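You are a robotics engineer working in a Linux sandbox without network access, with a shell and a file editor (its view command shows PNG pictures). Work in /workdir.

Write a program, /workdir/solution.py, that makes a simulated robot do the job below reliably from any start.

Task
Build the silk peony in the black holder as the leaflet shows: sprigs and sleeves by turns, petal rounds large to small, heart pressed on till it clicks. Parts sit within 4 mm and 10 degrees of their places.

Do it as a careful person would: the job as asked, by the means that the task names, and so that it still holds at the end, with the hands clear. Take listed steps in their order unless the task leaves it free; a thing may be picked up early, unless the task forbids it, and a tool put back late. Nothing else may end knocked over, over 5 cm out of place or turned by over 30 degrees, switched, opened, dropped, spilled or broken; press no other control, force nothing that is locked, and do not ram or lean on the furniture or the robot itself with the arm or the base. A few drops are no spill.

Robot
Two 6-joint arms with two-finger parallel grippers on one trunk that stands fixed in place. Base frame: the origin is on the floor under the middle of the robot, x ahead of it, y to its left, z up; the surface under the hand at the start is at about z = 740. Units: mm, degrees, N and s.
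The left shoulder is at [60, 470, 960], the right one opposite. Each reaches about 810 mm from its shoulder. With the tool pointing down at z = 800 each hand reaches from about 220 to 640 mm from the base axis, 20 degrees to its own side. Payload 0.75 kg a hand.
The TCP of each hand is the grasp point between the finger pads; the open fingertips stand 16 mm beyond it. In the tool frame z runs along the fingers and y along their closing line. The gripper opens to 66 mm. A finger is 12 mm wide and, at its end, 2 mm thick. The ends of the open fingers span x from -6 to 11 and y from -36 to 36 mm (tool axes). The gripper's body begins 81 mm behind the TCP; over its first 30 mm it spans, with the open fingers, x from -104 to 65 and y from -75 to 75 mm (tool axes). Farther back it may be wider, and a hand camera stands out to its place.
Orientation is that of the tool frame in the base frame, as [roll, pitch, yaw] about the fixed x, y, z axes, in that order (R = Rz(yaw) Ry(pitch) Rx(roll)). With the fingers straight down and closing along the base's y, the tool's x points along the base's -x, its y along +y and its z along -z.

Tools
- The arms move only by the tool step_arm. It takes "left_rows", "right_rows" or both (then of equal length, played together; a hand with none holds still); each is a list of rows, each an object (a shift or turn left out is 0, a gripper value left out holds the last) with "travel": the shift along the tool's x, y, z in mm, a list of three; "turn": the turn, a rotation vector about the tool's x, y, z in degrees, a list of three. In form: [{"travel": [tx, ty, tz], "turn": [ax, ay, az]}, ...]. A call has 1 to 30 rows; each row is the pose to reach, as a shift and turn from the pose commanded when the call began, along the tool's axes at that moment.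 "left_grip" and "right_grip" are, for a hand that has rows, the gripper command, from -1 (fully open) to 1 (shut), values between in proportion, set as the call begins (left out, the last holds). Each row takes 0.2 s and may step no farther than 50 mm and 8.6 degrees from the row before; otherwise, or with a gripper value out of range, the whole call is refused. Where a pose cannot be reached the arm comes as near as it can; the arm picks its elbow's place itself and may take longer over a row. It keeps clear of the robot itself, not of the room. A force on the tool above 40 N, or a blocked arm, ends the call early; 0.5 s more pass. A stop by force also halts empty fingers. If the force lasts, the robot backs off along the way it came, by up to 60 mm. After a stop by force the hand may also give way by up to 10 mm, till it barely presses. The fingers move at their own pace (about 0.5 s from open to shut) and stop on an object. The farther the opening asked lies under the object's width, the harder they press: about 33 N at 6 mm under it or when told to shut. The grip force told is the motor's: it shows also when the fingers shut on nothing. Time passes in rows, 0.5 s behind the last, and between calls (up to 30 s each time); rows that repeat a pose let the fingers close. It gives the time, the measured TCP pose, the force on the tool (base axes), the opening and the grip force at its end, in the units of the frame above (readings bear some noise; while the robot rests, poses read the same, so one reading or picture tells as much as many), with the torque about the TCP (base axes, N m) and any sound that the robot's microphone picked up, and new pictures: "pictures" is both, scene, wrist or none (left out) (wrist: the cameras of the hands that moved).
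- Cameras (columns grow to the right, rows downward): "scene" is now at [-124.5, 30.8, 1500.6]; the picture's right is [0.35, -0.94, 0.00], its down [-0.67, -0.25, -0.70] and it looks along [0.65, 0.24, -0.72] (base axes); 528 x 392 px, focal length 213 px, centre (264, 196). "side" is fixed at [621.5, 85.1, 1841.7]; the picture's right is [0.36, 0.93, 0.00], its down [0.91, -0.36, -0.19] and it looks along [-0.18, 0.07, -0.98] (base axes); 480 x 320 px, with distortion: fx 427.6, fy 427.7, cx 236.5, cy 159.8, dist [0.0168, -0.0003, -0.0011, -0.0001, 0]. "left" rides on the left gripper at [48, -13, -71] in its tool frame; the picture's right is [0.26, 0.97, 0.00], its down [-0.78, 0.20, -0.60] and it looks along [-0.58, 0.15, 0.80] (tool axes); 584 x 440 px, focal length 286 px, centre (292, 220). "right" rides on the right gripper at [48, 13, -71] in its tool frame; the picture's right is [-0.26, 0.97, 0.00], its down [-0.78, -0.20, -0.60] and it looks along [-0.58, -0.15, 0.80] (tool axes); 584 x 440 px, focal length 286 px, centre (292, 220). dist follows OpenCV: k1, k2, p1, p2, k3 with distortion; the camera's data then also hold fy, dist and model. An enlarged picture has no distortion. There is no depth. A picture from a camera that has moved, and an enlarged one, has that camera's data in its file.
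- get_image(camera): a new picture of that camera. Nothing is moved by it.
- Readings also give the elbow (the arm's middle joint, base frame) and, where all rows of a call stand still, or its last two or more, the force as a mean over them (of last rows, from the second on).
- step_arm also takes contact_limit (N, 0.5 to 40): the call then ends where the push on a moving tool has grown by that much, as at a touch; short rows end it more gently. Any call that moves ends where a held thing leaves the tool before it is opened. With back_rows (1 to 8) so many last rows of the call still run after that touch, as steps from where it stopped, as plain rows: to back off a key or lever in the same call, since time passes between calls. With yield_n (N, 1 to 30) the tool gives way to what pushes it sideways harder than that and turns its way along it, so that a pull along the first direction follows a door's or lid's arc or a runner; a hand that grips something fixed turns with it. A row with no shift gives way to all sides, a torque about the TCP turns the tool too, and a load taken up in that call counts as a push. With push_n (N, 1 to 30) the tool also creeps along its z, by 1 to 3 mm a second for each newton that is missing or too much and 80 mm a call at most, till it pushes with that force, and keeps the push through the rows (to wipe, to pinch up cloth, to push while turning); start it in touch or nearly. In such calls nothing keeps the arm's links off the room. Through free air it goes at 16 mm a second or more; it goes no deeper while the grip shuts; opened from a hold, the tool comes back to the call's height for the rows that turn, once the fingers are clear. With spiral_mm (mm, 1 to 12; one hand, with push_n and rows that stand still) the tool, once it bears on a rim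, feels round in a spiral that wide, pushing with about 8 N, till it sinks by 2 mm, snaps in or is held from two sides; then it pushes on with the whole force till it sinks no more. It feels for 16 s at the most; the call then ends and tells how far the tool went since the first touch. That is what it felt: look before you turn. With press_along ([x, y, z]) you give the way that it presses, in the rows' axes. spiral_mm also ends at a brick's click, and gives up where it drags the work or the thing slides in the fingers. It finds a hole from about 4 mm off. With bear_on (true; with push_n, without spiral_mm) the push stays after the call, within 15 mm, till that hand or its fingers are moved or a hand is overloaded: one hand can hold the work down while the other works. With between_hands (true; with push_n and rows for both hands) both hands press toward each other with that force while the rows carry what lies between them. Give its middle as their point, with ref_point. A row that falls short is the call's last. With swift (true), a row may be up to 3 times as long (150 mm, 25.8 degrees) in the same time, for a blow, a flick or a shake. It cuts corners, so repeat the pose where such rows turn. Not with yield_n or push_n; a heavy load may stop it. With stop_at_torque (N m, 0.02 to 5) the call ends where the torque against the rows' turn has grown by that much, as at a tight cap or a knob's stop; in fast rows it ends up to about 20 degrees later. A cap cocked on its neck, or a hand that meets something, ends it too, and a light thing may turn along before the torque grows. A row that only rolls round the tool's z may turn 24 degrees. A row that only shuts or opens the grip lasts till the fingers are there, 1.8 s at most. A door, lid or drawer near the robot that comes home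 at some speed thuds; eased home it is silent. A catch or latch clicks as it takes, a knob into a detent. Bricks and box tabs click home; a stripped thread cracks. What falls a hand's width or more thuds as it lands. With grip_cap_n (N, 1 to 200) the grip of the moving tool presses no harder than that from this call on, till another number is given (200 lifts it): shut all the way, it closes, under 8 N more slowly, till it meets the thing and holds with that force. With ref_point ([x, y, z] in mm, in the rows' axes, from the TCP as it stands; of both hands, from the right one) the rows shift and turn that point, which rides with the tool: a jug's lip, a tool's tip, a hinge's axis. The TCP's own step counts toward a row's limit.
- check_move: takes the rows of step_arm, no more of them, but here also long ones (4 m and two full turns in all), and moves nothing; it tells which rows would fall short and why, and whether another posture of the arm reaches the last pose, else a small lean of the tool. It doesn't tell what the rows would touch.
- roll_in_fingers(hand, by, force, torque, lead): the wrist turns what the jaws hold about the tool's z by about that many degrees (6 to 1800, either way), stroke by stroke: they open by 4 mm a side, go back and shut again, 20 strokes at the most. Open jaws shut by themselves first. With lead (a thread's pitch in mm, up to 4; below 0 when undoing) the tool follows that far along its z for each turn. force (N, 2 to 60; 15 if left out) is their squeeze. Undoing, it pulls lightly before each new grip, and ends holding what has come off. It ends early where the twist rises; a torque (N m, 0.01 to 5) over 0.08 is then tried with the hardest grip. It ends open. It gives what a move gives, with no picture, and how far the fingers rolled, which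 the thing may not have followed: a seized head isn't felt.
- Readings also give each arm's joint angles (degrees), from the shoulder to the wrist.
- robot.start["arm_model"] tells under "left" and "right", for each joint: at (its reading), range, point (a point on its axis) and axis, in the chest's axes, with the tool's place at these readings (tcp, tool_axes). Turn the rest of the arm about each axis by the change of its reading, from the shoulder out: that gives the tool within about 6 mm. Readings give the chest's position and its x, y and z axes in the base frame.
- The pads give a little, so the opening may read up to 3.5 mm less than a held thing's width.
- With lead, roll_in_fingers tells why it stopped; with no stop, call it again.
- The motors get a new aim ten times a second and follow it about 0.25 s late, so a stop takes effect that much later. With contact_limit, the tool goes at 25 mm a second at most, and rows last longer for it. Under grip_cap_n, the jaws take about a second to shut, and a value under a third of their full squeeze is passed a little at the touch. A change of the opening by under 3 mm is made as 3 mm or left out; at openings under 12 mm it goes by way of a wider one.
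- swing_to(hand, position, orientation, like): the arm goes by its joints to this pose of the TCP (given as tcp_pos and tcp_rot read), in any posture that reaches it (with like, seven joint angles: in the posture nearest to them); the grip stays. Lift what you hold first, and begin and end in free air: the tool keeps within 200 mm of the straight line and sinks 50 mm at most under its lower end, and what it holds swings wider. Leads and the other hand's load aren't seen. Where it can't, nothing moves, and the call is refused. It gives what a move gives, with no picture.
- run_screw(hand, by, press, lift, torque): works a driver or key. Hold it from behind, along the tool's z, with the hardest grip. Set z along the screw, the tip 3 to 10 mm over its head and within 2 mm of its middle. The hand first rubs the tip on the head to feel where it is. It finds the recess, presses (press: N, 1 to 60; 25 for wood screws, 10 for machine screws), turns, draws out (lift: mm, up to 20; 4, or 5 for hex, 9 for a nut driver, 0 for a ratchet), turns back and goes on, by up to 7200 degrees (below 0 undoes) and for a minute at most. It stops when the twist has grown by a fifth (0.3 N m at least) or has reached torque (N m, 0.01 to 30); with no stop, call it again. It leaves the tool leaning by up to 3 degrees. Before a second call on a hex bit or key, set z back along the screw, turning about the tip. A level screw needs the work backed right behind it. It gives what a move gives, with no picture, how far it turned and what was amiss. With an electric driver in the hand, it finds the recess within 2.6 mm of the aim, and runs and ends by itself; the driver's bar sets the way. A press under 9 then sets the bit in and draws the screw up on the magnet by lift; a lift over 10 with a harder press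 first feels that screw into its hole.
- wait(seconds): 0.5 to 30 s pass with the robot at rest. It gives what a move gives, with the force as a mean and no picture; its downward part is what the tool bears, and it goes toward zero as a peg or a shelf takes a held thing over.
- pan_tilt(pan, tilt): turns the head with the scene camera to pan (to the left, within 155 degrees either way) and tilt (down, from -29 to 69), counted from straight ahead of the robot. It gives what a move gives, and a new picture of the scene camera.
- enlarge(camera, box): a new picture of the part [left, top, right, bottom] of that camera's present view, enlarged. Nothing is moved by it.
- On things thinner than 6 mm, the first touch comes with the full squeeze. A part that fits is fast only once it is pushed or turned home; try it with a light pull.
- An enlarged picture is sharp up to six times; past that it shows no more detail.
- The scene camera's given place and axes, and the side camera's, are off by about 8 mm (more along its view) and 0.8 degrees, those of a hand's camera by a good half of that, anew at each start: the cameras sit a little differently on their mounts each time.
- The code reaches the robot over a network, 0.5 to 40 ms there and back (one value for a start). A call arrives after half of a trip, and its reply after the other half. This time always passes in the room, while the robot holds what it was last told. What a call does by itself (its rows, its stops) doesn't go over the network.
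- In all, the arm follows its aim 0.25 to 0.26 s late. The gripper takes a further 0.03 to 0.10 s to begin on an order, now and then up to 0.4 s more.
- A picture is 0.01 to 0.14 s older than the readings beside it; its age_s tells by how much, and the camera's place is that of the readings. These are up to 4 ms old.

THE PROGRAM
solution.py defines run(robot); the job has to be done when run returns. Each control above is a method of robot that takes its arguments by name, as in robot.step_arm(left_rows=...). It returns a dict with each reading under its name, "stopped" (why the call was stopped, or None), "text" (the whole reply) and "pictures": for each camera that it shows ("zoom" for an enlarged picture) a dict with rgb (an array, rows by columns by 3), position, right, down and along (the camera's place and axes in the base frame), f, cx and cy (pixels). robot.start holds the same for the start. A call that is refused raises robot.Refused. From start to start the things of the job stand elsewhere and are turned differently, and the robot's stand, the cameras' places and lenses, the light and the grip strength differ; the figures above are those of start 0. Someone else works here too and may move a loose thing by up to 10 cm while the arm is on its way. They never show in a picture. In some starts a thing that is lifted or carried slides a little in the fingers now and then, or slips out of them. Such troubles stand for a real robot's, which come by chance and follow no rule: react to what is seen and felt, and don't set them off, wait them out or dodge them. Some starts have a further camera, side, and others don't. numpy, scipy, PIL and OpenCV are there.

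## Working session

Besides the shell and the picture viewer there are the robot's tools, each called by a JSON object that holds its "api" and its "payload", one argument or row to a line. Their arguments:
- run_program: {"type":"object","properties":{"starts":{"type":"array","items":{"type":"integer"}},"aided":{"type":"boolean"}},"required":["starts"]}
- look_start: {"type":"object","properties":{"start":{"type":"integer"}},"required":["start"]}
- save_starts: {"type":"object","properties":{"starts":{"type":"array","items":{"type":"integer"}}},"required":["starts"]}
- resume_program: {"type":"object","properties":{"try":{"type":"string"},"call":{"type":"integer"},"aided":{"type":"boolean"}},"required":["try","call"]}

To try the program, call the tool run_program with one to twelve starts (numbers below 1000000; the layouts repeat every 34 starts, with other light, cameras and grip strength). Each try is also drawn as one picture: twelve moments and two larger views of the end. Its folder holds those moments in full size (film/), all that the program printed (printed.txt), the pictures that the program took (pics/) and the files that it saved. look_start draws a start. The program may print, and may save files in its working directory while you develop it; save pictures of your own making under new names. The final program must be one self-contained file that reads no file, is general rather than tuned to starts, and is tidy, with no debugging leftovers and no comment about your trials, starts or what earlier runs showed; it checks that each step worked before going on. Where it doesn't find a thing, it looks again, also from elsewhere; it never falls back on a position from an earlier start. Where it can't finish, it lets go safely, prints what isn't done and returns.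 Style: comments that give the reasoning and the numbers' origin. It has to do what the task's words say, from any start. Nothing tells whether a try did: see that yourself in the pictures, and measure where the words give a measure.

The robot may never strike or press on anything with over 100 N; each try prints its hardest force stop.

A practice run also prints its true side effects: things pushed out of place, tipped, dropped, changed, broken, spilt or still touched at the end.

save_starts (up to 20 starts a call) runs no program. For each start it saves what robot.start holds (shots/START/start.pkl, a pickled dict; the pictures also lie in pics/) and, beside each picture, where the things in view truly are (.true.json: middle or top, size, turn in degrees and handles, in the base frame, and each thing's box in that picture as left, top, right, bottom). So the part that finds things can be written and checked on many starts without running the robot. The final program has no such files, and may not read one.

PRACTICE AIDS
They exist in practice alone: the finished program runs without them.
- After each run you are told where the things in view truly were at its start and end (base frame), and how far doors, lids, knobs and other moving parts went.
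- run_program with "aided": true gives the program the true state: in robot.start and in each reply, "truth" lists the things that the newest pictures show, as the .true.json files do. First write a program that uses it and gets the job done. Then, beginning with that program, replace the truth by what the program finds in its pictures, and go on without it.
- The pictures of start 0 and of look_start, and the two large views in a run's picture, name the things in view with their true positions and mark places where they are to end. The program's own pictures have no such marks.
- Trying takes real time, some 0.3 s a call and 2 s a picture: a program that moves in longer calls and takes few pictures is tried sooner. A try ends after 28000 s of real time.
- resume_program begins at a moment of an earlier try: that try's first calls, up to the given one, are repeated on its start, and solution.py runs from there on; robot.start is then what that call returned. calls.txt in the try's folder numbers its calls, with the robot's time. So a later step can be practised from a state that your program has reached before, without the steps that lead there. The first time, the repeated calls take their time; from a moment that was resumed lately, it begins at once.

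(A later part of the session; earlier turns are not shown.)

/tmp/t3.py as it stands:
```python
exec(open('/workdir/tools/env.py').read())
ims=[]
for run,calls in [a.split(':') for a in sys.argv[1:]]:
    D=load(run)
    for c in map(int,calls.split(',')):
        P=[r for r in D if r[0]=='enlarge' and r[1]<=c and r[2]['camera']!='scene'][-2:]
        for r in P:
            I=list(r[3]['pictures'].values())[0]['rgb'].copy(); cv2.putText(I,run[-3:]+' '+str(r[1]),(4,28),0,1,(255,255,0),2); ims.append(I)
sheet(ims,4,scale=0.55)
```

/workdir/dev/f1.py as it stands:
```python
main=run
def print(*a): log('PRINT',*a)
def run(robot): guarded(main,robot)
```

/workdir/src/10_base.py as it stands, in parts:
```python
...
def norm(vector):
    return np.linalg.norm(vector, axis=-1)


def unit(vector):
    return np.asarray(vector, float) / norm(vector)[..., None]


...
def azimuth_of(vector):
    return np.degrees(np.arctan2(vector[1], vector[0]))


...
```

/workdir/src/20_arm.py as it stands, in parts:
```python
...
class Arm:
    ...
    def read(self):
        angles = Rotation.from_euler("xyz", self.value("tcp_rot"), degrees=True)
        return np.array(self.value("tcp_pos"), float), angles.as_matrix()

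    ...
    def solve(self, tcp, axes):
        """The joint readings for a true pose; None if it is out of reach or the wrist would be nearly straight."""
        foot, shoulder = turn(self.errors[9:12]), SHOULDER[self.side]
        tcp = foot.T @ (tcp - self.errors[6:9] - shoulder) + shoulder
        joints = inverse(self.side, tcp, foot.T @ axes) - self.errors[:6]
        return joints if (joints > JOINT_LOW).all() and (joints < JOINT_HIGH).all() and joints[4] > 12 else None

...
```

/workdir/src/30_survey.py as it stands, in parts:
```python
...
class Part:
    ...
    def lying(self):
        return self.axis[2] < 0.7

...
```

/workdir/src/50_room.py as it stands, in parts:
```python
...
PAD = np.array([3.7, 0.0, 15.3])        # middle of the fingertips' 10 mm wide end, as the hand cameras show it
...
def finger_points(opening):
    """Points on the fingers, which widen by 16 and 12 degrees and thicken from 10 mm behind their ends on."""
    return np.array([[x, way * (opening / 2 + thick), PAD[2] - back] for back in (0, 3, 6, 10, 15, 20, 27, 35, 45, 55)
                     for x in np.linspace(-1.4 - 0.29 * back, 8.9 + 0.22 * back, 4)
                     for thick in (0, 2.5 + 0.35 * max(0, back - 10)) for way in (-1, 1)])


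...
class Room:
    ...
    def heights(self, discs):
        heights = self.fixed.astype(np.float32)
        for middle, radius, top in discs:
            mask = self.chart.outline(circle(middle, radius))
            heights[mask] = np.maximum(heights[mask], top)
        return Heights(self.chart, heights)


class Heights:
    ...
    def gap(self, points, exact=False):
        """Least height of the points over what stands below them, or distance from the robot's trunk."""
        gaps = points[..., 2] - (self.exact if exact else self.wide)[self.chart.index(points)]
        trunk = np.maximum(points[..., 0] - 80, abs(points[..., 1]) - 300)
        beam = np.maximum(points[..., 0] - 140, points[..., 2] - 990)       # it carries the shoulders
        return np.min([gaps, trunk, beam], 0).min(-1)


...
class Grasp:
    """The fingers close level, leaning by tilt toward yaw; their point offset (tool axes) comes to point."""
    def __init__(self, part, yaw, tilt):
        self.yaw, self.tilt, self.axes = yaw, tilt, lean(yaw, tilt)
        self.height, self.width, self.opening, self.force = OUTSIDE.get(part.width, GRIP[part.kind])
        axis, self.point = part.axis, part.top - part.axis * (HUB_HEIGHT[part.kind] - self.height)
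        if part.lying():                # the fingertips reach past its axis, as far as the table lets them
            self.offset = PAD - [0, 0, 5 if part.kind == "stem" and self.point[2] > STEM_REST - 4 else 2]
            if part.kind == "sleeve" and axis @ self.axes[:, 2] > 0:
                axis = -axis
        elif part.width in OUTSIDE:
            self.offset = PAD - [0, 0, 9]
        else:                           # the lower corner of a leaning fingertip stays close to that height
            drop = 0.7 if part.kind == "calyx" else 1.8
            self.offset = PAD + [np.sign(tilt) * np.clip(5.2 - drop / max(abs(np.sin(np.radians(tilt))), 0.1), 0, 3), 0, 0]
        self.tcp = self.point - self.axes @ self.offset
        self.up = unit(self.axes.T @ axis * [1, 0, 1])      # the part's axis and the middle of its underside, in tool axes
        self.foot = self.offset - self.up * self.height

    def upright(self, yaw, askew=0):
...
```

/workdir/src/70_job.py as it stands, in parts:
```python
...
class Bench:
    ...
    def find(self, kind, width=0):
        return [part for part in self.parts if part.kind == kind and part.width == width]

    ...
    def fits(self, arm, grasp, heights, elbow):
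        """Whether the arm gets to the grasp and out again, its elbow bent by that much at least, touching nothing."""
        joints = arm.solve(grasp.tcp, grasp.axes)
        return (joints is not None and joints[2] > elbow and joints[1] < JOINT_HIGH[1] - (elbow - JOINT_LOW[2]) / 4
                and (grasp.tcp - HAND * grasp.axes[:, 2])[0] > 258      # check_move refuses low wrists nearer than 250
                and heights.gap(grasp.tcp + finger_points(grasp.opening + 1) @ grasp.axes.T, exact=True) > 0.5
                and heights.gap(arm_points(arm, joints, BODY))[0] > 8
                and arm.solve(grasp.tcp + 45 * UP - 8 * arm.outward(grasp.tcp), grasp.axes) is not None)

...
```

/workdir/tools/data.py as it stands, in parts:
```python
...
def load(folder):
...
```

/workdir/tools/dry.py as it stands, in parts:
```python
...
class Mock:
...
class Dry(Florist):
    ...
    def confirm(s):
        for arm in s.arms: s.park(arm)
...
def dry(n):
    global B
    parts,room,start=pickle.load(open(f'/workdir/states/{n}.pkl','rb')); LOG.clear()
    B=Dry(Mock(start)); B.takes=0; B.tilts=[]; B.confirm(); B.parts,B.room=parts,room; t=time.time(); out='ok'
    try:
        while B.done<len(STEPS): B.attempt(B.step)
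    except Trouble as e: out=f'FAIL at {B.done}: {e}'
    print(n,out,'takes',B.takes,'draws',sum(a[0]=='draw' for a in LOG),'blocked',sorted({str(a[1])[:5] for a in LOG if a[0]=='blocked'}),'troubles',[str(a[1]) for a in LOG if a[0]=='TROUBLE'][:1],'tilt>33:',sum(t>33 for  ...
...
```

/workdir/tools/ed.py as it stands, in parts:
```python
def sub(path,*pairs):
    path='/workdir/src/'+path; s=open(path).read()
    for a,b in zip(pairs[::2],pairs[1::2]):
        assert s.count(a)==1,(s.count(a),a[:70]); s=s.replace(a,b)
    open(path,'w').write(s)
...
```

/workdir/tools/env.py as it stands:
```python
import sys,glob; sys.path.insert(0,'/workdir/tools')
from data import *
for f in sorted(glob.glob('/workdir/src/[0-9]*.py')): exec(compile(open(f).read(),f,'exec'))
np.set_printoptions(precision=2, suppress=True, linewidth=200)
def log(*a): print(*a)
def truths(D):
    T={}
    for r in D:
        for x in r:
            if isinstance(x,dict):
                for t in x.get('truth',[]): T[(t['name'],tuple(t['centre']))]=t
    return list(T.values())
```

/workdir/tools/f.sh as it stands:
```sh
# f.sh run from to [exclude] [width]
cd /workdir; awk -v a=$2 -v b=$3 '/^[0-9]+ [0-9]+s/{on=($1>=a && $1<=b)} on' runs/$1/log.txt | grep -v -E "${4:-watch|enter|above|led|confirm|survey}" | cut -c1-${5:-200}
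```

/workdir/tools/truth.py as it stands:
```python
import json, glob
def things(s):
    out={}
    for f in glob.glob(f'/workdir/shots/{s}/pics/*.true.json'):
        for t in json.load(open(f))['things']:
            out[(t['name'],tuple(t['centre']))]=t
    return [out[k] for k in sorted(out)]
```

```bash
cd /workdir; python3 /tmp/t3.py 055_start143:1141,1167; cat src/35_close.py; sh tools/f.sh 055_start143 1197 1260 "travel|enter|watching" 170; sh tools/f.sh 051_start133 1040 1130 "travel|enter|watching" 170
```

```text
# ------------------------------------------------------------ close pictures

def summit(score, cell, span):
    """The middle of the peak at cell, to a fraction of a cell."""
    near = score[cell[0] - span:cell[0] + span + 1, cell[1] - span:cell[1] + span + 1]
    return np.array(cell) - span + ndimage.center_of_mass(np.maximum(near - 0.9 * near.max(), 0))


def match_hole(view, white, part, window, middle):
    """Pixel of a dark spot in a ring of the part's colour, within window mm of middle; None if there is none.

    The picture is drawn onto the hub's level face, where the hole is round again."""
    step = 0.25 if window < 15 else 0.4
    chart = Chart(middle - window - 18, middle + window + 18, middle[2], step)
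    rgb, seen = chart.draw([view])
    colours = Colours(rgb, white, 0.3 / step)
    hole, rim = (6, 10.5) if part.kind == "holder" else (2.5, 5.2)
    ring = disc(rim / step, (hole + 0.5) / step)
    dark = mean_over(colours.light, disc((hole - 0.2) / step))
    score = mean_over(colours.light, ring) - dark
    red, blue = mean_over(colours.red, ring), mean_over(colours.blue, ring)
    if part.kind == "round":
        cup = mean_over(colours.red, disc(17 / step, 12 / step))
        fits = (blue < -0.08) & (red < cup - 0.04)
        if view.place[2] > middle[2] + 30:      # from above the cup lies all round it, and its colour tells the rounds apart
            fits &= abs(np.log((abs(cup) + 0.2) / (CUP_RED[part.width] + 0.2))) < 0.3
    elif part.kind in ("holder", "stamen"):
        fits = (blue < (-0.3 if part.kind == "stamen" else -0.12)) & (red > 0)      # glare pales the brass
    else:
        fits = (blue < -0.2) & (red < (0.05 if part.kind == "heart" else -0.15))
    # An edge or a shadow is dark on one side only; a hole is darker than every side of its ring.
    smooth, reach = cv2.GaussianBlur(colours.light, (0, 0), 0.7 / step), (hole + rim) / 2 / step
    least = np.min([ndimage.shift(smooth, way[:2], order=0, mode="nearest") for way in circle(0, reach, 8)], 0) - dark
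    fits &= (least > 0.08) & ~grown(~seen, rim / step) & (norm(chart.points - middle) < window)
    if not fits.any():
        return None
    cell = np.unravel_index(np.where(fits, score + least, 0).argmax(), chart.shape)
    return view.pixel(chart.point(summit(score, cell, int(1.5 / step))))


def find_hole(view, white, part, window):
    """Pixel of the hole in the top of a standing part; None unless the view looks well down on it."""
    if view.shows(part.top) and unit(part.top - view.place)[2] < -0.6:
        return match_hole(view, white, part, window, part.top)
    return None


# The ends that are found by their outline: radius at each height, counted from the end.
ENDS = {"wire": ((1.1, 0), (2.1, -2.5), (2.1, -4)), "stem": ((4.5, 0), (5.5, 2), (5.5, 8)),
        "stamen": ((6.5, 0), (6.5, 5)), "heart": ((6, 0), (6, 6))}


def find_end(view, white, kind, end, window):
    """Pixel of such an end, which is upright: its outline must be filled with its colour, and have none round it."""
    step, sight, length = 0.1, end - view.place, abs(ENDS[kind][-1][1])
    span, across = np.arange(-window - 10, window + 10, step), unit(np.cross(sight, UP))
    points = end + span[:, None, None] * UP + span[:, None] * across
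    colours = Colours(cv2.remap(view.rgb, view.pixel(points).astype(np.float32), None, cv2.INTER_LINEAR), white, 1.5)
    if kind in ("stamen", "heart"):
        tint = (colours["gold"] | colours["lime"]) & (colours.strength > 0.4)
    else:
        tint = np.clip(np.minimum(-colours.red, -colours.blue) / 0.15, 0, 1)
    squash = np.array([1, sight[2] / norm(sight[:2])])      # how a level circle appears on this upright plane
    outline = np.concatenate([circle(0, radius)[:, :2] * squash + [0, height] for radius, height in ENDS[kind]])
    rod = cv2.fillConvexPoly(np.zeros((161, 161), np.uint8), cv2.convexHull(np.rint(80 + outline / step).astype(np.int32)), 1) > 0
    near = abs(np.arange(-80, 81) * step)[:, None] < length
    score = mean_over(tint, np.float32(rod & near)) - mean_over(tint, np.float32(grown(rod, 1.5 / step) & ~rod & near))
    cell = np.unravel_index(np.where(norm(points - end) < window, score, 0).argmax(), score.shape)
    if score[cell] < 0.35:
        return None
    return view.pixel(end + (span[0] + step * summit(score, cell, 5)) @ np.array([UP, across]))


def triangulate(views, pixels):
    """The point that the views show in these pixels, and how far it is from the farthest of their rays."""
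    places, rays = np.array([view.place for view in views]), np.array([view.ray(pixel) for view, pixel in zip(views, pixels)])
    across = np.eye(3) - np.einsum("ki,kj->kij", rays, rays)
    point = np.linalg.solve(across.sum(0), np.einsum("kij,kj->i", across, places))
    return point, norm(np.einsum("kij,kj->ki", across, point - places)).max()


# Outlines of the small parts: radius at each height.
PROFILE = {"sleeve": ((5.5, 0), (5.5, 22)), "stem": ((4.5, 0), (5.5, 2), (5.5, 60), (4.5, 62)), "stamen": ((6.5, 0), (11.2, 14.5), (10.4, 15.8)),
           "heart": ((6, 0), (8.2, 11), (8.2, 13.4), (5.8, 15.6), (3, 16.6), (0, 17))}


def fit_outline(views, white, part):
    """Top and axis of a small part, however it lies, from its outline in several views; and the mean miss in mm."""
    shape = np.concatenate([circle(UP * (height - HUB_HEIGHT[part.kind] / 2), radius) for radius, height in PROFILE[part.kind]])
    middle, ways, reaches, centres = part.top - part.axis * HUB_HEIGHT[part.kind] / 2, circle(0, 1)[:, :2], [], []
    for view in views:
        colours, scale = Colours(view.rgb, white, 1.5), view.focal / view.depth(middle)
        mask = {"stamen": colours["gold"], "heart": colours["lime"] & (colours.strength > 0.4)}.get(part.kind, colours["green"])
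        if part.kind == "stamen" and mask.any():        # without its paler reflection in varnished wood
            mask &= colours.strength > 0.53 * np.percentile(colours.strength[mask], 90)
        mask = ~grown(~grown(mask, 0.7 * scale), 0.7 * scale)
        if part.kind == "stem":         # without its wire
            mask &= grown(~grown(~mask, 3.5 * scale), 5 * scale)
        patches = [cells[:, ::-1] for cells in blobs(mask, 50 * scale ** 2)]
        if not patches:
            return None, None, np.inf
        pixels = min(patches, key=lambda pixels: norm(pixels.mean(0) - view.pixel(middle)))
        reaches.append((pixels @ ways.T).max(0))
        centres.append(pixels.mean(0))
    middle = triangulate(views, centres)[0]

    def misses(values):             # place, turn, and the arm's play of some 2 mm between the first view and the last
        points, play = values[:3] + shape @ turn([*values[3:5], 0]).T, values[5:]
        return np.concatenate([((view.pixel(points + play * (view is views[0])) @ ways.T).max(0) - reach) * view.depth(middle) / view.focal
                               for view, reach in zip(views, reaches)] + [0.3 * play])

    fits = [least_squares(misses, np.r_[middle, start[:2], 0, 0, 0], loss="soft_l1", f_scale=0.4, x_scale=[1, 1, 1, 5, 5, 1, 1, 1], ftol=1e-3)
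            for start in [np.ones(2), np.array([178, 1]), *circle(0, 90, 6)]]
    best = min(fits, key=lambda fit: fit.cost)
    axis = turn([*best.x[3:5], 0])[:, 2]
    if part.kind in ("sleeve", "stem") and axis @ (part.axis + 0.1 * UP) < 0:       # their ends are alike
        axis = -axis
    return best.x[:3] + axis * HUB_HEIGHT[part.kind] / 2, axis, abs(best.fun).mean()


1197 1668s inspect 42 mm petal round [432.19 240.72 747.49] [-0.81  0.72 -0.01] 0.016889597225117552
1204 1676s down [-0.91 -0.17 -0.03] [ 0.18 -0.01  0.09] [4.8 3.6 5.6 4.1 4.  4.9 4.4]
1205 1678s gripped 42 mm petal round 40.0 -31.658896264021088 18 [-0.31  0.   -0.95] [11.26 -0.   22.77]
1210 1686s watch [(45, 205), (115, 205)]
1216 1698s sight 42 mm petal round mouth [-0.16 -0.23  0.3 ] 0.81 end [-0.42 -1.46  1.74] 0.21
1231 1711s above 9 [ 0.19 -0.09  0.61]
1233 1712s led 7.443885975201631 [-0.12 -0.1   6.01]
1234 1713s opened 46 45.8
1238 1724s confirm ('round', 42) 15.5
1243 1732s outline stamen [507.44 238.16 748.19] [-0.03  0.02  1.  ] 0.07250480229892317
1243 1732s inspect stamen [507.44 238.16 748.19] [2.94 2.08 1.19] 0.07250480229892317
1250 1738s down [-0.35 -0.3   1.06] [-0.15  0.05  0.42] [3.2 4.2 4.1 4.4 4.1 4.8 5.2]
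1251 1740s gripped stamen 19.8 -27.755805175893023 18 [-0.31 -0.   -0.95] [ 9.12  0.   23.92]
1256 1748s watch [(40, 205), (105, 205)]
1042 1506s confirm ('round', 42) 14.0
1047 1515s outline stamen [269.63 -64.72 749.3 ] [0.01 0.04 1.  ] 0.08371758550171446
1047 1515s inspect stamen [269.63 -64.72 749.3 ] [1.19 1.96 2.3 ] 0.08371758550171446
1054 1522s down [-0.38  0.4   0.9 ] [ 0.1   0.06 -0.46] [5.5 5.3 3.7 4.6 4.6 3.3 5.3]
1055 1523s gripped stamen 20.3 -98.77436282256113 37 [-0.61  0.   -0.8 ] [13.5  -0.   22.09]
1060 1530s watch [(15, 230), (95, 205)]
1066 1541s sight stamen mouth [ 2.27  2.86 -0.68] 0.12 end [-1.6   1.56  3.42] 0.16
1084 1558s above 12 [ 0.03 -0.18  5.66]
1086 1559s led 9.83457142225408 [-0.05 -0.16 11.87]
1091 1570s confirm ('stamen', 0) 3.5
1091 1570s confirm ('round', 42) 6.5
1091 1570s confirm ('round', 56) 13.5
1091 1570s TROUBLE the round is not in its place
1096 1578s confirm ('round', 56) 14.5
1104 1578s survey [('heart', [333.0, -455.0, 756.0]), ('holder', [527.0, -10.0, 780.0])] 1
1107 1590s search [('70 mm petal round', [406.0, 118.0, 748.0]), ('70 mm petal round', [401.0, 151.0, 748.0]), ('stamen', [422.0, 138.0, 747.0])]
1108 1594s HEARD ['heard: thud']
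1109 1594s search [('stamen', [390.0, 8.0, 747.0])]
1111 1600s search [('stamen', [389.0, 8.0, 747.0])]
1113 1605s search [('stamen', [391.0, 11.0, 747.0])]
1115 1609s search [('stamen', [391.0, 9.0, 747.0]), ('heart', [331.0, -461.0, 756.0])]
1117 1616s search [('stamen', [390.0, 6.0, 747.0])]
1119 1621s search [('42 mm petal round', [370.0, -111.0, 748.0]), ('stamen', [384.0, 3.0, 747.0])]
1126 1638s inspect 42 mm petal round [ 370.65 -111.84  747.47] [ 0.9  -0.83 -0.03] 0.3634106325895875
```

View /workdir/view/a.png

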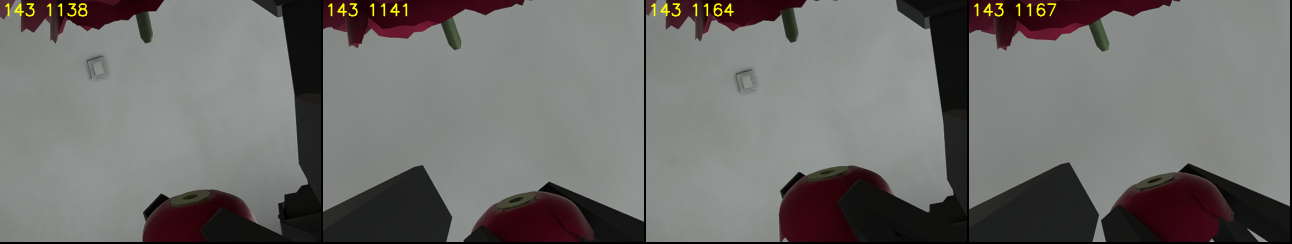

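```bash
cd /workdir; grep -n -E "outline|inspect|TROUBLE|survey|relocate|blocked" runs/055_start151/log.txt | cut -c1-420 | sed -n '1,6p;14,40p'; ls states; cat tools/dry.sh; cat tools/mkcal.py; nproc
```

```text
1:11 8s survey [('42 mm petal round', [383.0, 54.0, 748.0]), ('122 mm petal round', [611.0, 440.0, 748.0]), ('56 mm petal round', [391.0, -28.0, 748.0]), ('112 mm petal round', [447.0, 295.0, 748.0]), ('98 mm petal round', [422.0, 462.0, 748.0]), ('70 mm petal round', [569.0, -18.0, 748.0]), ('84 mm petal round', [582.0, 282.0, 748.0]), ('holder', [540.0, 123.0, 780.0]), ('sprig', [391.0, -173.0, 748.0]), ('sprig', [
32:69 106s survey [('42 mm petal round', [384.0, 54.0, 748.0]), ('112 mm petal round', [448.0, 297.0, 748.0]), ('56 mm petal round', [392.0, -28.0, 748.0]), ('122 mm petal round', [614.0, 444.0, 748.0]), ('98 mm petal round', [423.0, 465.0, 748.0]), ('84 mm petal round', [586.0, 285.0, 748.0]), ('70 mm petal round', [572.0, -17.0, 748.0]), ('holder', [542.0, 125.0, 780.0]), ('sprig', [392.0, -173.0, 748.0]), ('sprig'
33:69 106s survey [('42 mm petal round', [384.0, 54.0, 748.0]), ('112 mm petal round', [448.0, 297.0, 748.0]), ('122 mm petal round', [613.0, 443.0, 748.0]), ('56 mm petal round', [392.0, -28.0, 748.0]), ('98 mm petal round', [424.0, 465.0, 748.0]), ('84 mm petal round', [586.0, 285.0, 748.0]), ('70 mm petal round', [572.0, -17.0, 748.0]), ('holder', [542.0, 125.0, 780.0]), ('sprig', [393.0, -174.0, 748.0]), ('sprig'
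36:69 106s blocked sprig
37:69 106s relocate stamen right [ 444.7  -224.06  747.  ] [ 541. -318.  747.] 17.59047886762665
39:74 132s outline stamen [ 445.23 -224.21  749.18] [-0.33 -0.87  0.37] 0.11148884328079008
73:160 258s inspect sprig [ 392.01 -173.32  747.85] [-0.16  0.33 -1.07] 0.5622900346912166
94:206 328s outline sleeve [302.7  -78.12 766.82] [0.02 0.02 1.  ] 0.18872270950900458
95:206 328s inspect sleeve [302.7  -78.12 766.82] [ 1.07 -1.61 -3.01] 0.18872270950900458
113:253 392s relocate sprig right [ 580.79 -176.74  748.39] [469.   -3.  748.5] 42.0
115:258 401s inspect sprig [ 581.57 -174.08  745.9 ] [ 0.78  2.65 -2.49] 0.25274788470937426
123:281 435s inspect sprig [468.79  -4.29 748.18] [-0.21 -1.29 -0.32] 0.05375871104303714
143:341 517s outline sleeve [ 313.82 -178.01  766.92] [-0.    0.11  0.99] 0.293377653744471
144:341 517s inspect sleeve [ 313.82 -178.01  766.92] [ 0.58 -0.43 -2.92] 0.293377653744471
160:387 568s TROUBLE the sleeve did not go in
164:401 579s survey [('42 mm petal round', [384.0, 54.0, 748.0]), ('56 mm petal round', [382.0, -25.0, 748.0]), ('112 mm petal round', [448.0, 297.0, 748.0]), ('122 mm petal round', [614.0, 444.0, 748.0]), ('98 mm petal round', [424.0, 465.0, 748.0]), ('70 mm petal round', [572.0, -17.0, 748.0]), ('84 mm petal round', [586.0, 285.0, 748.0]), ('sprig', [465.0, -219.0, 748.0]), ('stamen', [445.0, -224.0, 747.0]), ('hea
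183:443 640s relocate stamen right [ 444.7  -224.06  747.  ] [ 550. -228.  747.] 32.59047886762665
185:448 647s outline stamen [ 445.06 -224.09  749.22] [-0.34 -0.87  0.37] 0.10911946649796918
186:448 647s inspect stamen [ 445.06 -224.09  749.22] [ 0.36 -0.03  2.22] 0.10911946649796918
187:448 647s TROUBLE the sprig cannot be reached
190:463 658s survey [('42 mm petal round', [384.0, 54.0, 748.0]), ('56 mm petal round', [382.0, -25.0, 748.0]), ('122 mm petal round', [616.0, 445.0, 748.0]), ('112 mm petal round', [448.0, 297.0, 748.0]), ('98 mm petal round', [424.0, 465.0, 748.0]), ('70 mm petal round', [572.0, -17.0, 748.0]), ('84 mm petal round', [586.0, 285.0, 748.0]), ('sprig', [465.0, -219.0, 748.0]), ('stamen', [445.0, -224.0, 747.0]), ('hea
191:463 658s relocate stamen right [ 444.7  -224.06  747.  ] [ 550. -228.  747.] 32.59047886762665
193:468 668s outline stamen [ 445.19 -224.37  749.28] [-0.34 -0.87  0.35] 0.10268135939691331
194:468 668s inspect stamen [ 445.19 -224.37  749.28] [ 0.49 -0.31  2.28] 0.10268135939691331
195:468 668s TROUBLE the sprig cannot be reached
198:483 678s survey [('42 mm petal round', [384.0, 54.0, 748.0]), ('56 mm petal round', [382.0, -25.0, 748.0]), ('122 mm petal round', [616.0, 445.0, 748.0]), ('112 mm petal round', [448.0, 297.0, 748.0]), ('98 mm petal round', [424.0, 465.0, 748.0]), ('70 mm petal round', [572.0, -17.0, 748.0]), ('84 mm petal round', [586.0, 285.0, 748.0]), ('sprig', [465.0, -219.0, 748.0]), ('stamen', [445.0, -224.0, 747.0]), ('hea
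199:483 678s relocate stamen right [ 444.7  -224.06  747.  ] [ 550. -228.  747.] 32.59047886762665
201:488 688s outline stamen [ 445.82 -224.21  748.02] [-0.37 -0.83  0.43] 0.16032633377078376
202:488 688s inspect stamen [ 445.82 -224.21  748.02] [ 1.11 -0.14  1.02] 0.16032633377078376
203:488 688s TROUBLE the sprig cannot be reached
206:503 697s survey [('42 mm petal round', [384.0, 54.0, 748.0]), ('56 mm petal round', [382.0, -25.0, 748.0]), ('122 mm petal round', [614.0, 444.0, 748.0]), ('112 mm petal round', [448.0, 297.0, 748.0]), ('98 mm petal round', [424.0, 465.0, 748.0]), ('84 mm petal round', [586.0, 285.0, 748.0]), ('70 mm petal round', [572.0, -17.0, 748.0]), ('sprig', [465.0, -219.0, 748.0]), ('stamen', [445.0, -224.0, 747.0]), ('hea
207:503 697s relocate stamen right [ 444.7  -224.06  747.  ] [ 550. -228.  747.] 32.59047886762665
209:508 708s outline stamen [ 445.41 -224.05  749.07] [-0.33 -0.87  0.36] 0.11387382875902095
0.pkl
1.pkl
10.pkl
11.pkl
12.pkl
13.pkl
14.pkl
15.pkl
16.pkl
17.pkl
18.pkl
19.pkl
2.pkl
21.pkl
22.pkl
28.pkl
3.pkl
31.pkl
32.pkl
4.pkl
5.pkl
6.pkl
7.pkl
8.pkl
9.pkl
cd /workdir; export OMP_NUM_THREADS=1 OPENBLAS_NUM_THREADS=1
echo "$@" | tr ' ' '\n' | timeout 570 xargs -P2 -n1 timeout 200 python3 -W ignore tools/dry.py 2>&1 | cut -c1-200
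# caches the pictures of the calibration; replays calibrate with the present code
exec(open('/workdir/tools/env.py').read())
import pickle,re
from truth import things
NM={'stem holder':'holder','flower stem':'stem','leaf sprig':'sprig','stem sleeve':'sleeve','calyx':'calyx','petal round':'round','stamen ring':'stamen','flower heart':'heart'}
def head(run,n=70):
    out=[]
    with open(f'/workdir/runs/{run}/data.pkl','rb') as f:
        while True:
            try: rec=pickle.load(f)
            except EOFError: break
            if rec[0] not in('start','view') and isinstance(rec[1],int) and rec[1]>n: break
            for r in rec:
                if isinstance(r,dict) and 'pictures' in r:
                    for v in r['pictures'].values(): v['rgb']=cv2.imdecode(np.frombuffer(v['rgb'],np.uint8),1)
            out.append(rec)
    return out
def dump(*a): pass
def log(*a): pass
class Fake:
    Refused=KeyError
    def __init__(s,D):
        s.start=D[0][1]; s.D=D; s.k={}
    def nxt(s,name,cam=None):
        L=[r for r in s.D if r[0]==name and (cam is None or r[2]['camera']==cam)]; k=s.k.get((name,cam),0); s.k[name,cam]=k+1
        return dict(L[k][3],text='')
    def pan_tilt(s,**k): return s.nxt('pan_tilt')
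    def enlarge(s,**k): return s.nxt('enlarge','scene')
    def get_image(s,camera):
        r=s.nxt('get_image',camera); i=[i for i,x in enumerate(s.D) if x[0]=='get_image' and x[3]['pictures'] is r['pictures']][0]
        s.B.link.reply=[x for x in s.D[:i] if x[0]=='step_arm'][-1][3]
        return r
class Cal(Florist):
    def travel(s,*a): pass
    def park(s,*a): pass
def calibrated(run):
    F=Fake(head(run)); B=F.B=Cal(F); B.calibrate(); return B
def report(run,B):
    s=int(run.split('start')[1]); kinds=[(p.kind,p.width) for p in B.parts]; want=STEPS+[('holder',0)]
    odd=[(k,kinds.count(k)) for k in set(kinds+want) if kinds.count(k)!=want.count(k)]; E=[]
    for t in things(s%34):
        k=NM.get(t['name']); c=[p for p in B.parts if p.kind==k and (k!='round' or p.width==t['size'][0])]
        if c and k!='stem': E.append((round(min(norm(p.top[:2]-t['centre'][:2]) for p in c),1),k))
    print(run,odd,'median',np.median([e[0] for e in E]).round(1),sorted(E)[-2:],'feet',B.left.errors[6:9],B.right.errors[6:9],flush=True)
if __name__=='__main__':
    _adjust=adjust
    def adjust(arms,scene,parts,sightings):
        global last
        last=[(a.side,a.errors.copy(),a.corners,a.mount) for a in arms],scene,[(p.kind,p.top.copy(),p.width) for p in parts],sightings
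        calls.append(last); return _adjust(arms,scene,parts,sightings)
    for run in sys.argv[1:]:
        calls=[]; B=calibrated(run); report(run,B)
        pickle.dump((B.parts,B.room,B.robot.start),open(f'/workdir/states/{int(run.split("start")[1])%34}.pkl','wb'))
        pickle.dump((calls,B.robot.start),open(f'/workdir/cal/{run}.pkl','wb'))
2
```

```bash
cd /workdir; python3 /tmp/t3.py 055_start151:448,468; cat > /tmp/d15.py <<'E'
import sys; sys.argv=sys.argv[:1]
src=open('/workdir/tools/dry.py').read().replace("if __name__=='__main__':","if 0:")
exec(src)
parts,room,start=pickle.load(open('/workdir/states/15.pkl','rb'))
B=Dry(Mock(start)); B.takes=0; B.tilts=[]; B.confirm(); B.parts,B.room=parts,room
st=B.find('stamen')[0]; st.top=np.array([445.2,-224.2,749.2]); st.axis=unit([-0.34,-0.87,0.37])
for p in B.parts:
    if norm(p.top-st.top)<120: print(p,p.top,p.yaw)
H=B.heights(st)
for tilt in (-30,-15,0,15,30):
  for half in (0,180):
    g=Grasp(st,azimuth_of(st.axis)+half,tilt); j=B.right.solve(g.tcp,g.axes)
    print(tilt,half,None if j is None else j.round(),[round(float(H.gap(g.tcp+finger_points(o)@g.axes.T,exact=True)),1) for o in (31,27,24)], g.point, (g.tcp+g.axes@PAD))
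sp=min(B.find('sprig'),key=lambda p:norm(p.top-st.top)); H=B.heights(sp)
for half in (0,180):
  for skew in range(-60,61,10):
    g=Grasp(sp,sp.yaw+half+skew,18); j=B.right.solve(g.tcp,g.axes)
    print('sprig',half,skew,j is not None,[round(float(H.gap(g.tcp+finger_points(o)@g.axes.T,exact=True)),1) for o in (23,19,16)])
E
python3 -W ignore /tmp/d15.py
```

```text
sprig [ 392.18 -173.66  748.92] 92.0
sprig [ 464.37 -219.35  748.6 ] 92.0
stamen [ 445.2 -224.2  749.2] 0.0
-30 0 [ 22.  32. 115.  63.  24.  77.] [-5.6, -5.6, -3.4] [ 444.18 -226.8   750.3 ] [ 444.55 -225.87  748.57]
-30 180 [ 39.  56.  62. -14.  88. -26.] [-5.6, -0.4, -0.4] [ 444.18 -226.8   750.3 ] [ 443.82 -227.73  748.57]
-15 0 [ 27.  32. 106.  19.  31. 123.] [-4.5, -4.5, 0.8] [ 444.18 -226.8   750.3 ] [ 444.37 -226.32  748.37]
-15 180 [ 36.  46.  79.  -9.  68. -28.] [-4.5, -1.9, -1.9] [ 444.18 -226.8   750.3 ] [ 444.   -227.28  748.37]
0 0 [ 32.  37.  95.   0.  48. 143.] [-3.3, -3.3, -3.3] [ 444.18 -226.8   750.3 ] [ 444.18 -226.8   748.3 ]
0 180 [ 33.  38.  93.   0.  49. -36.] [-3.3, -3.3, -3.3] [ 444.18 -226.8   750.3 ] [ 444.18 -226.8   748.3 ]
15 0 [ 36.  45.  81.  -9.  67. 151.] [-4.6, -1.9, -1.9] [ 444.18 -226.8   750.3 ] [ 444.   -227.28  748.37]
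15 180 [ 28.  33. 105.  19.  32. -55.] [-4.6, -4.6, -1.8] [ 444.18 -226.8   750.3 ] [ 444.37 -226.32  748.37]
30 0 [ 39.  55.  64. -14.  87. 154.] [-5.6, -0.5, -0.5] [ 444.18 -226.8   750.3 ] [ 443.82 -227.73  748.57]
30 180 [  23.   31.  114.   61.   24. -100.] [-5.6, -5.6, -3.4] [ 444.18 -226.8   750.3 ] [ 444.55 -225.87  748.57]
sprig 0 -60 True [-15.6, -15.6, -15.6]
sprig 0 -50 True [-18.2, -18.2, -18.2]
sprig 0 -40 True [-18.2, -18.2, -18.2]
sprig 0 -30 True [-18.2, -18.2, -18.2]
sprig 0 -20 True [-18.2, -18.2, -18.2]
sprig 0 -10 True [-18.2, -18.2, -18.2]
sprig 0 0 True [-18.2, -18.2, -18.2]
sprig 0 10 True [-18.2, -18.2, -18.2]
sprig 0 20 True [-18.2, -18.2, -18.2]
sprig 0 30 True [-17.1, -17.1, -17.1]
sprig 0 40 True [-17.1, -16.1, -16.1]
sprig 0 50 True [-16.1, -16.1, -15.0]
sprig 0 60 True [-15.0, -15.0, -15.0]
sprig 180 -60 False [2.0, 2.0, 2.0]
sprig 180 -50 False [-15.0, -15.0, -15.0]
sprig 180 -40 False [-16.1, -15.0, -15.0]
sprig 180 -30 True [-16.1, -16.1, -16.1]
sprig 180 -20 True [-17.1, -17.1, -17.1]
sprig 180 -10 True [-18.2, -18.2, -17.1]
sprig 180 0 True [-18.2, -18.2, -18.2]
sprig 180 10 True [-18.2, -18.2, -18.2]
sprig 180 20 True [-18.2, -18.2, -18.2]
sprig 180 30 True [-18.2, -18.2, -18.2]
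sprig 180 40 True [-18.2, -18.2, -18.2]
sprig 180 50 True [-18.2, -18.2, -18.2]
sprig 180 60 True [-18.2, -18.2, -18.2]
```

View /workdir/view/a.png

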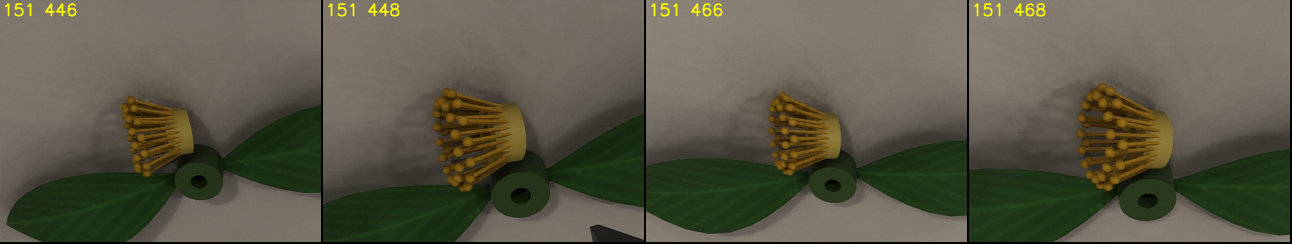

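```bash
cd /workdir; cat > /tmp/e2.py <<'E'
exec(open('/workdir/tools/ed.py').read())
sub('50_room.py',
'''        self.tcp = self.point - self.axes @ self.offset
''','''        self.tcp = self.point - self.axes @ self.offset
        # A toppled part can be taken in one way only, so the fingers may then brush a leaf, which is charted 3 mm too high.
        self.room = -5 if part.lying() and part.kind != "stem" else 0.5
''')
sub('70_job.py','exact=True) > 0.5','exact=True) > grasp.room')
E
python3 /tmp/e2.py; sed -i "s/^    B=Dry(Mock(start)); B.takes=0; B.tilts=\[\]; B.confirm(); B.parts,B.room=parts,room; t=time.time(); out='ok'/&\n    if n=='15': B.find('stamen')[0].lie=unit([-0.34,-0.87,0.37])/" tools/dry.py; sh tools/b2.sh dev/f1.py; cat tools/env.py; V=1 timeout 300 python3 -W ignore tools/dry.py 15 | grep -v watch | cut -c1-150
```

```text
import sys,glob; sys.path.insert(0,'/workdir/tools')
from data import *
for f in sorted(glob.glob('/workdir/src/[0-9]*.py')): exec(compile(open(f).read(),f,'exec'))
np.set_printoptions(precision=2, suppress=True, linewidth=200)
def log(*a): print(*a)
def truths(D):
    T={}
    for r in D:
        for x in r:
            if isinstance(x,dict):
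                for t in x.get('truth',[]): T[(t['name'],tuple(t['centre']))]=t
    return list(T.values())
   blocked sprig
   relocate stamen right [ 444.7  -224.06  747.  ] [ 541. -318.  747.] 17.590478951899485
   blocked sprig
   relocate stamen right [ 443.52 -227.09  747.79] [ 555.96 -288.39  749.08] 23.654213350910226
   gripped stamen 21 -111.34578664908977 0 [-0.93 -0.   -0.37] [13.   -0.   16.98]
   gripped stem 11 -83.51154710300317 -30 [-0.87 -0.   -0.5 ] [48.73 -0.   36.3 ]
   relocate sprig right [ 392.18 -173.66  748.92] [460.   -3.  748.5] 62.0
   gripped sprig 13 92.0 18 [-0.31  0.   -0.95] [ 4.78  0.   18.63]
   gripped sprig 13 252.0 24 [-0.41  0.   -0.91] [ 5.9 -0.  18.5]
   gripped sleeve 11 -66.14842310042913 24 [-0.41  0.   -0.91] [ 8.95  0.   25.35]
   relocate sprig right [ 464.37 -219.35  748.6 ] [478.   -3.  748.5] 47.0
   gripped sprig 13 92.0 18 [-0.31  0.   -0.95] [ 4.78  0.   18.63]
   gripped sprig 13 7.0 30 [-0.5   0.   -0.87] [ 7.05 -0.   18.33]
   gripped sleeve 11 -68.64192619029839 34 [-0.56  0.   -0.83] [11.83 -0.   24.42]
   relocate sprig right [ 580.79 -176.74  748.39] [460.    6.  748.5] 102.0
   gripped sprig 13 102.0 18 [-0.31  0.   -0.95] [ 4.78 -0.   18.63]
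   gripped sprig 13 332.0 43 [-0.68  0.   -0.73] [ 8.65  0.   17.86]
   relocate sleeve right [ 345.85 -308.56  761.68] [325.  60. 762.] 59.456250088767284
   gripped sleeve 11 -0.543749911232716 18 [-0.31  0.   -0.95] [ 7.1  -0.   25.76]
   gripped sleeve 11 -57.1237382477894 24 [-0.41  0.   -0.91] [ 8.95 -0.   25.35]
   gripped calyx 13 -54.05007957059248 40 [-0.64 -0.   -0.77] [12.16  0.   21.81]
   gripped 122 mm petal round 13 -2.4722469432057577 24 [-0.41 -0.   -0.91] [ 6.02 -0.   18.77]
   gripped 112 mm petal round 13 -53.91351621512293 24 [-0.41 -0.   -0.91] [ 6.02 -0.   18.77]
   gripped 98 mm petal round 13 -30.677295571567438 24 [-0.41 -0.   -0.91] [ 6.02  0.   18.77]
   gripped 84 mm petal round 13 -19.305895924344963 24 [-0.41  0.   -0.91] [ 6.02  0.   18.77]
   relocate 70 mm petal round right [573.37 -16.94 747.49] [460.    6.  747.5] 56.42897001969136
   gripped 70 mm petal round 13 41.42897001969136 30 [-0.5  -0.   -0.87] [ 7.2  -0.   18.59]
   gripped 70 mm petal round 13 -4.23639479905885 24 [-0.41 -0.   -0.91] [ 6.02  0.   18.77]
   gripped 56 mm petal round 54 -56.24752378894058 30 [-0.5   0.   -0.87] [14.7   0.   25.35]
   gripped 42 mm petal round 40 -52.01420251866667 24 [-0.41 -0.   -0.91] [11.02 -0.   22.74]
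   relocate stamen right [ 555.96 -288.39  749.08] [390.37   3.06 749.08] 68.65421335091023
   gripped stamen 21 23.654213350910222 0 [-0.93  0.   -0.37] [13.    0.   16.98]
   gripped stamen 21 68.65421335091024 0 [-0.93  0.   -0.37] [13.   -0.   16.98]
   gripped heart 16 -85.02960879868074 24 [-0.41  0.   -0.91] [ 8.95  0.   25.35]
15 ok takes 25 draws 0 blocked ['sprig'] troubles [] tilt>33: 3 36s
```

```bash
cd /workdir; sh tools/dry.sh 0 1 2 3 4 5 6 7 8 9 10 11 12 13 14 16 17 18 19 21 22 28 31 32
```

```text
0 ok takes 25 draws 0 blocked ['42 mm', '70 mm'] troubles [] tilt>33: 3 27s
1 ok takes 26 draws 1 blocked ['70 mm'] troubles [] tilt>33: 2 29s
2 ok takes 26 draws 0 blocked [] troubles [] tilt>33: 11 25s
3 ok takes 24 draws 0 blocked [] troubles [] tilt>33: 3 30s
5 ok takes 25 draws 0 blocked [] troubles [] tilt>33: 0 25s
4 ok takes 29 draws 0 blocked ['42 mm', 'sleev', 'sprig'] troubles [] tilt>33: 2 57s
6 ok takes 25 draws 0 blocked ['70 mm', 'stame'] troubles [] tilt>33: 1 28s
8 ok takes 27 draws 1 blocked ['70 mm', 'sleev'] troubles [] tilt>33: 2 32s
7 ok takes 28 draws 0 blocked ['70 mm', '84 mm'] troubles [] tilt>33: 3 45s
9 ok takes 23 draws 1 blocked ['70 mm'] troubles [] tilt>33: 2 24s
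10 ok takes 24 draws 1 blocked ['70 mm'] troubles [] tilt>33: 5 26s
12 ok takes 24 draws 1 blocked ['70 mm'] troubles [] tilt>33: 3 28s
11 ok takes 29 draws 0 blocked ['70 mm', 'sleev', 'sprig'] troubles [] tilt>33: 4 53s
13 ok takes 25 draws 0 blocked ['70 mm'] troubles [] tilt>33: 10 32s
16 ok takes 27 draws 1 blocked ['70 mm', 'stame'] troubles [] tilt>33: 2 40s
14 ok takes 31 draws 0 blocked ['70 mm', 'sprig'] troubles [] tilt>33: 12 72s
17 ok takes 25 draws 0 blocked [] troubles [] tilt>33: 10 25s
19 ok takes 24 draws 1 blocked ['70 mm', 'sleev', 'stame'] troubles [] tilt>33: 4 30s
18 ok takes 30 draws 0 blocked ['70 mm', 'sprig'] troubles [] tilt>33: 5 56s
21 ok takes 25 draws 1 blocked ['70 mm', 'stame'] troubles [] tilt>33: 3 31s
22 ok takes 25 draws 1 blocked ['70 mm', '84 mm'] troubles [] tilt>33: 5 29s
28 ok takes 25 draws 1 blocked ['70 mm', 'sprig'] troubles [] tilt>33: 16 34s
31 ok takes 26 draws 0 blocked [] troubles [] tilt>33: 16 31s
32 ok takes 25 draws 1 blocked ['70 mm'] troubles [] tilt>33: 10 31s
```

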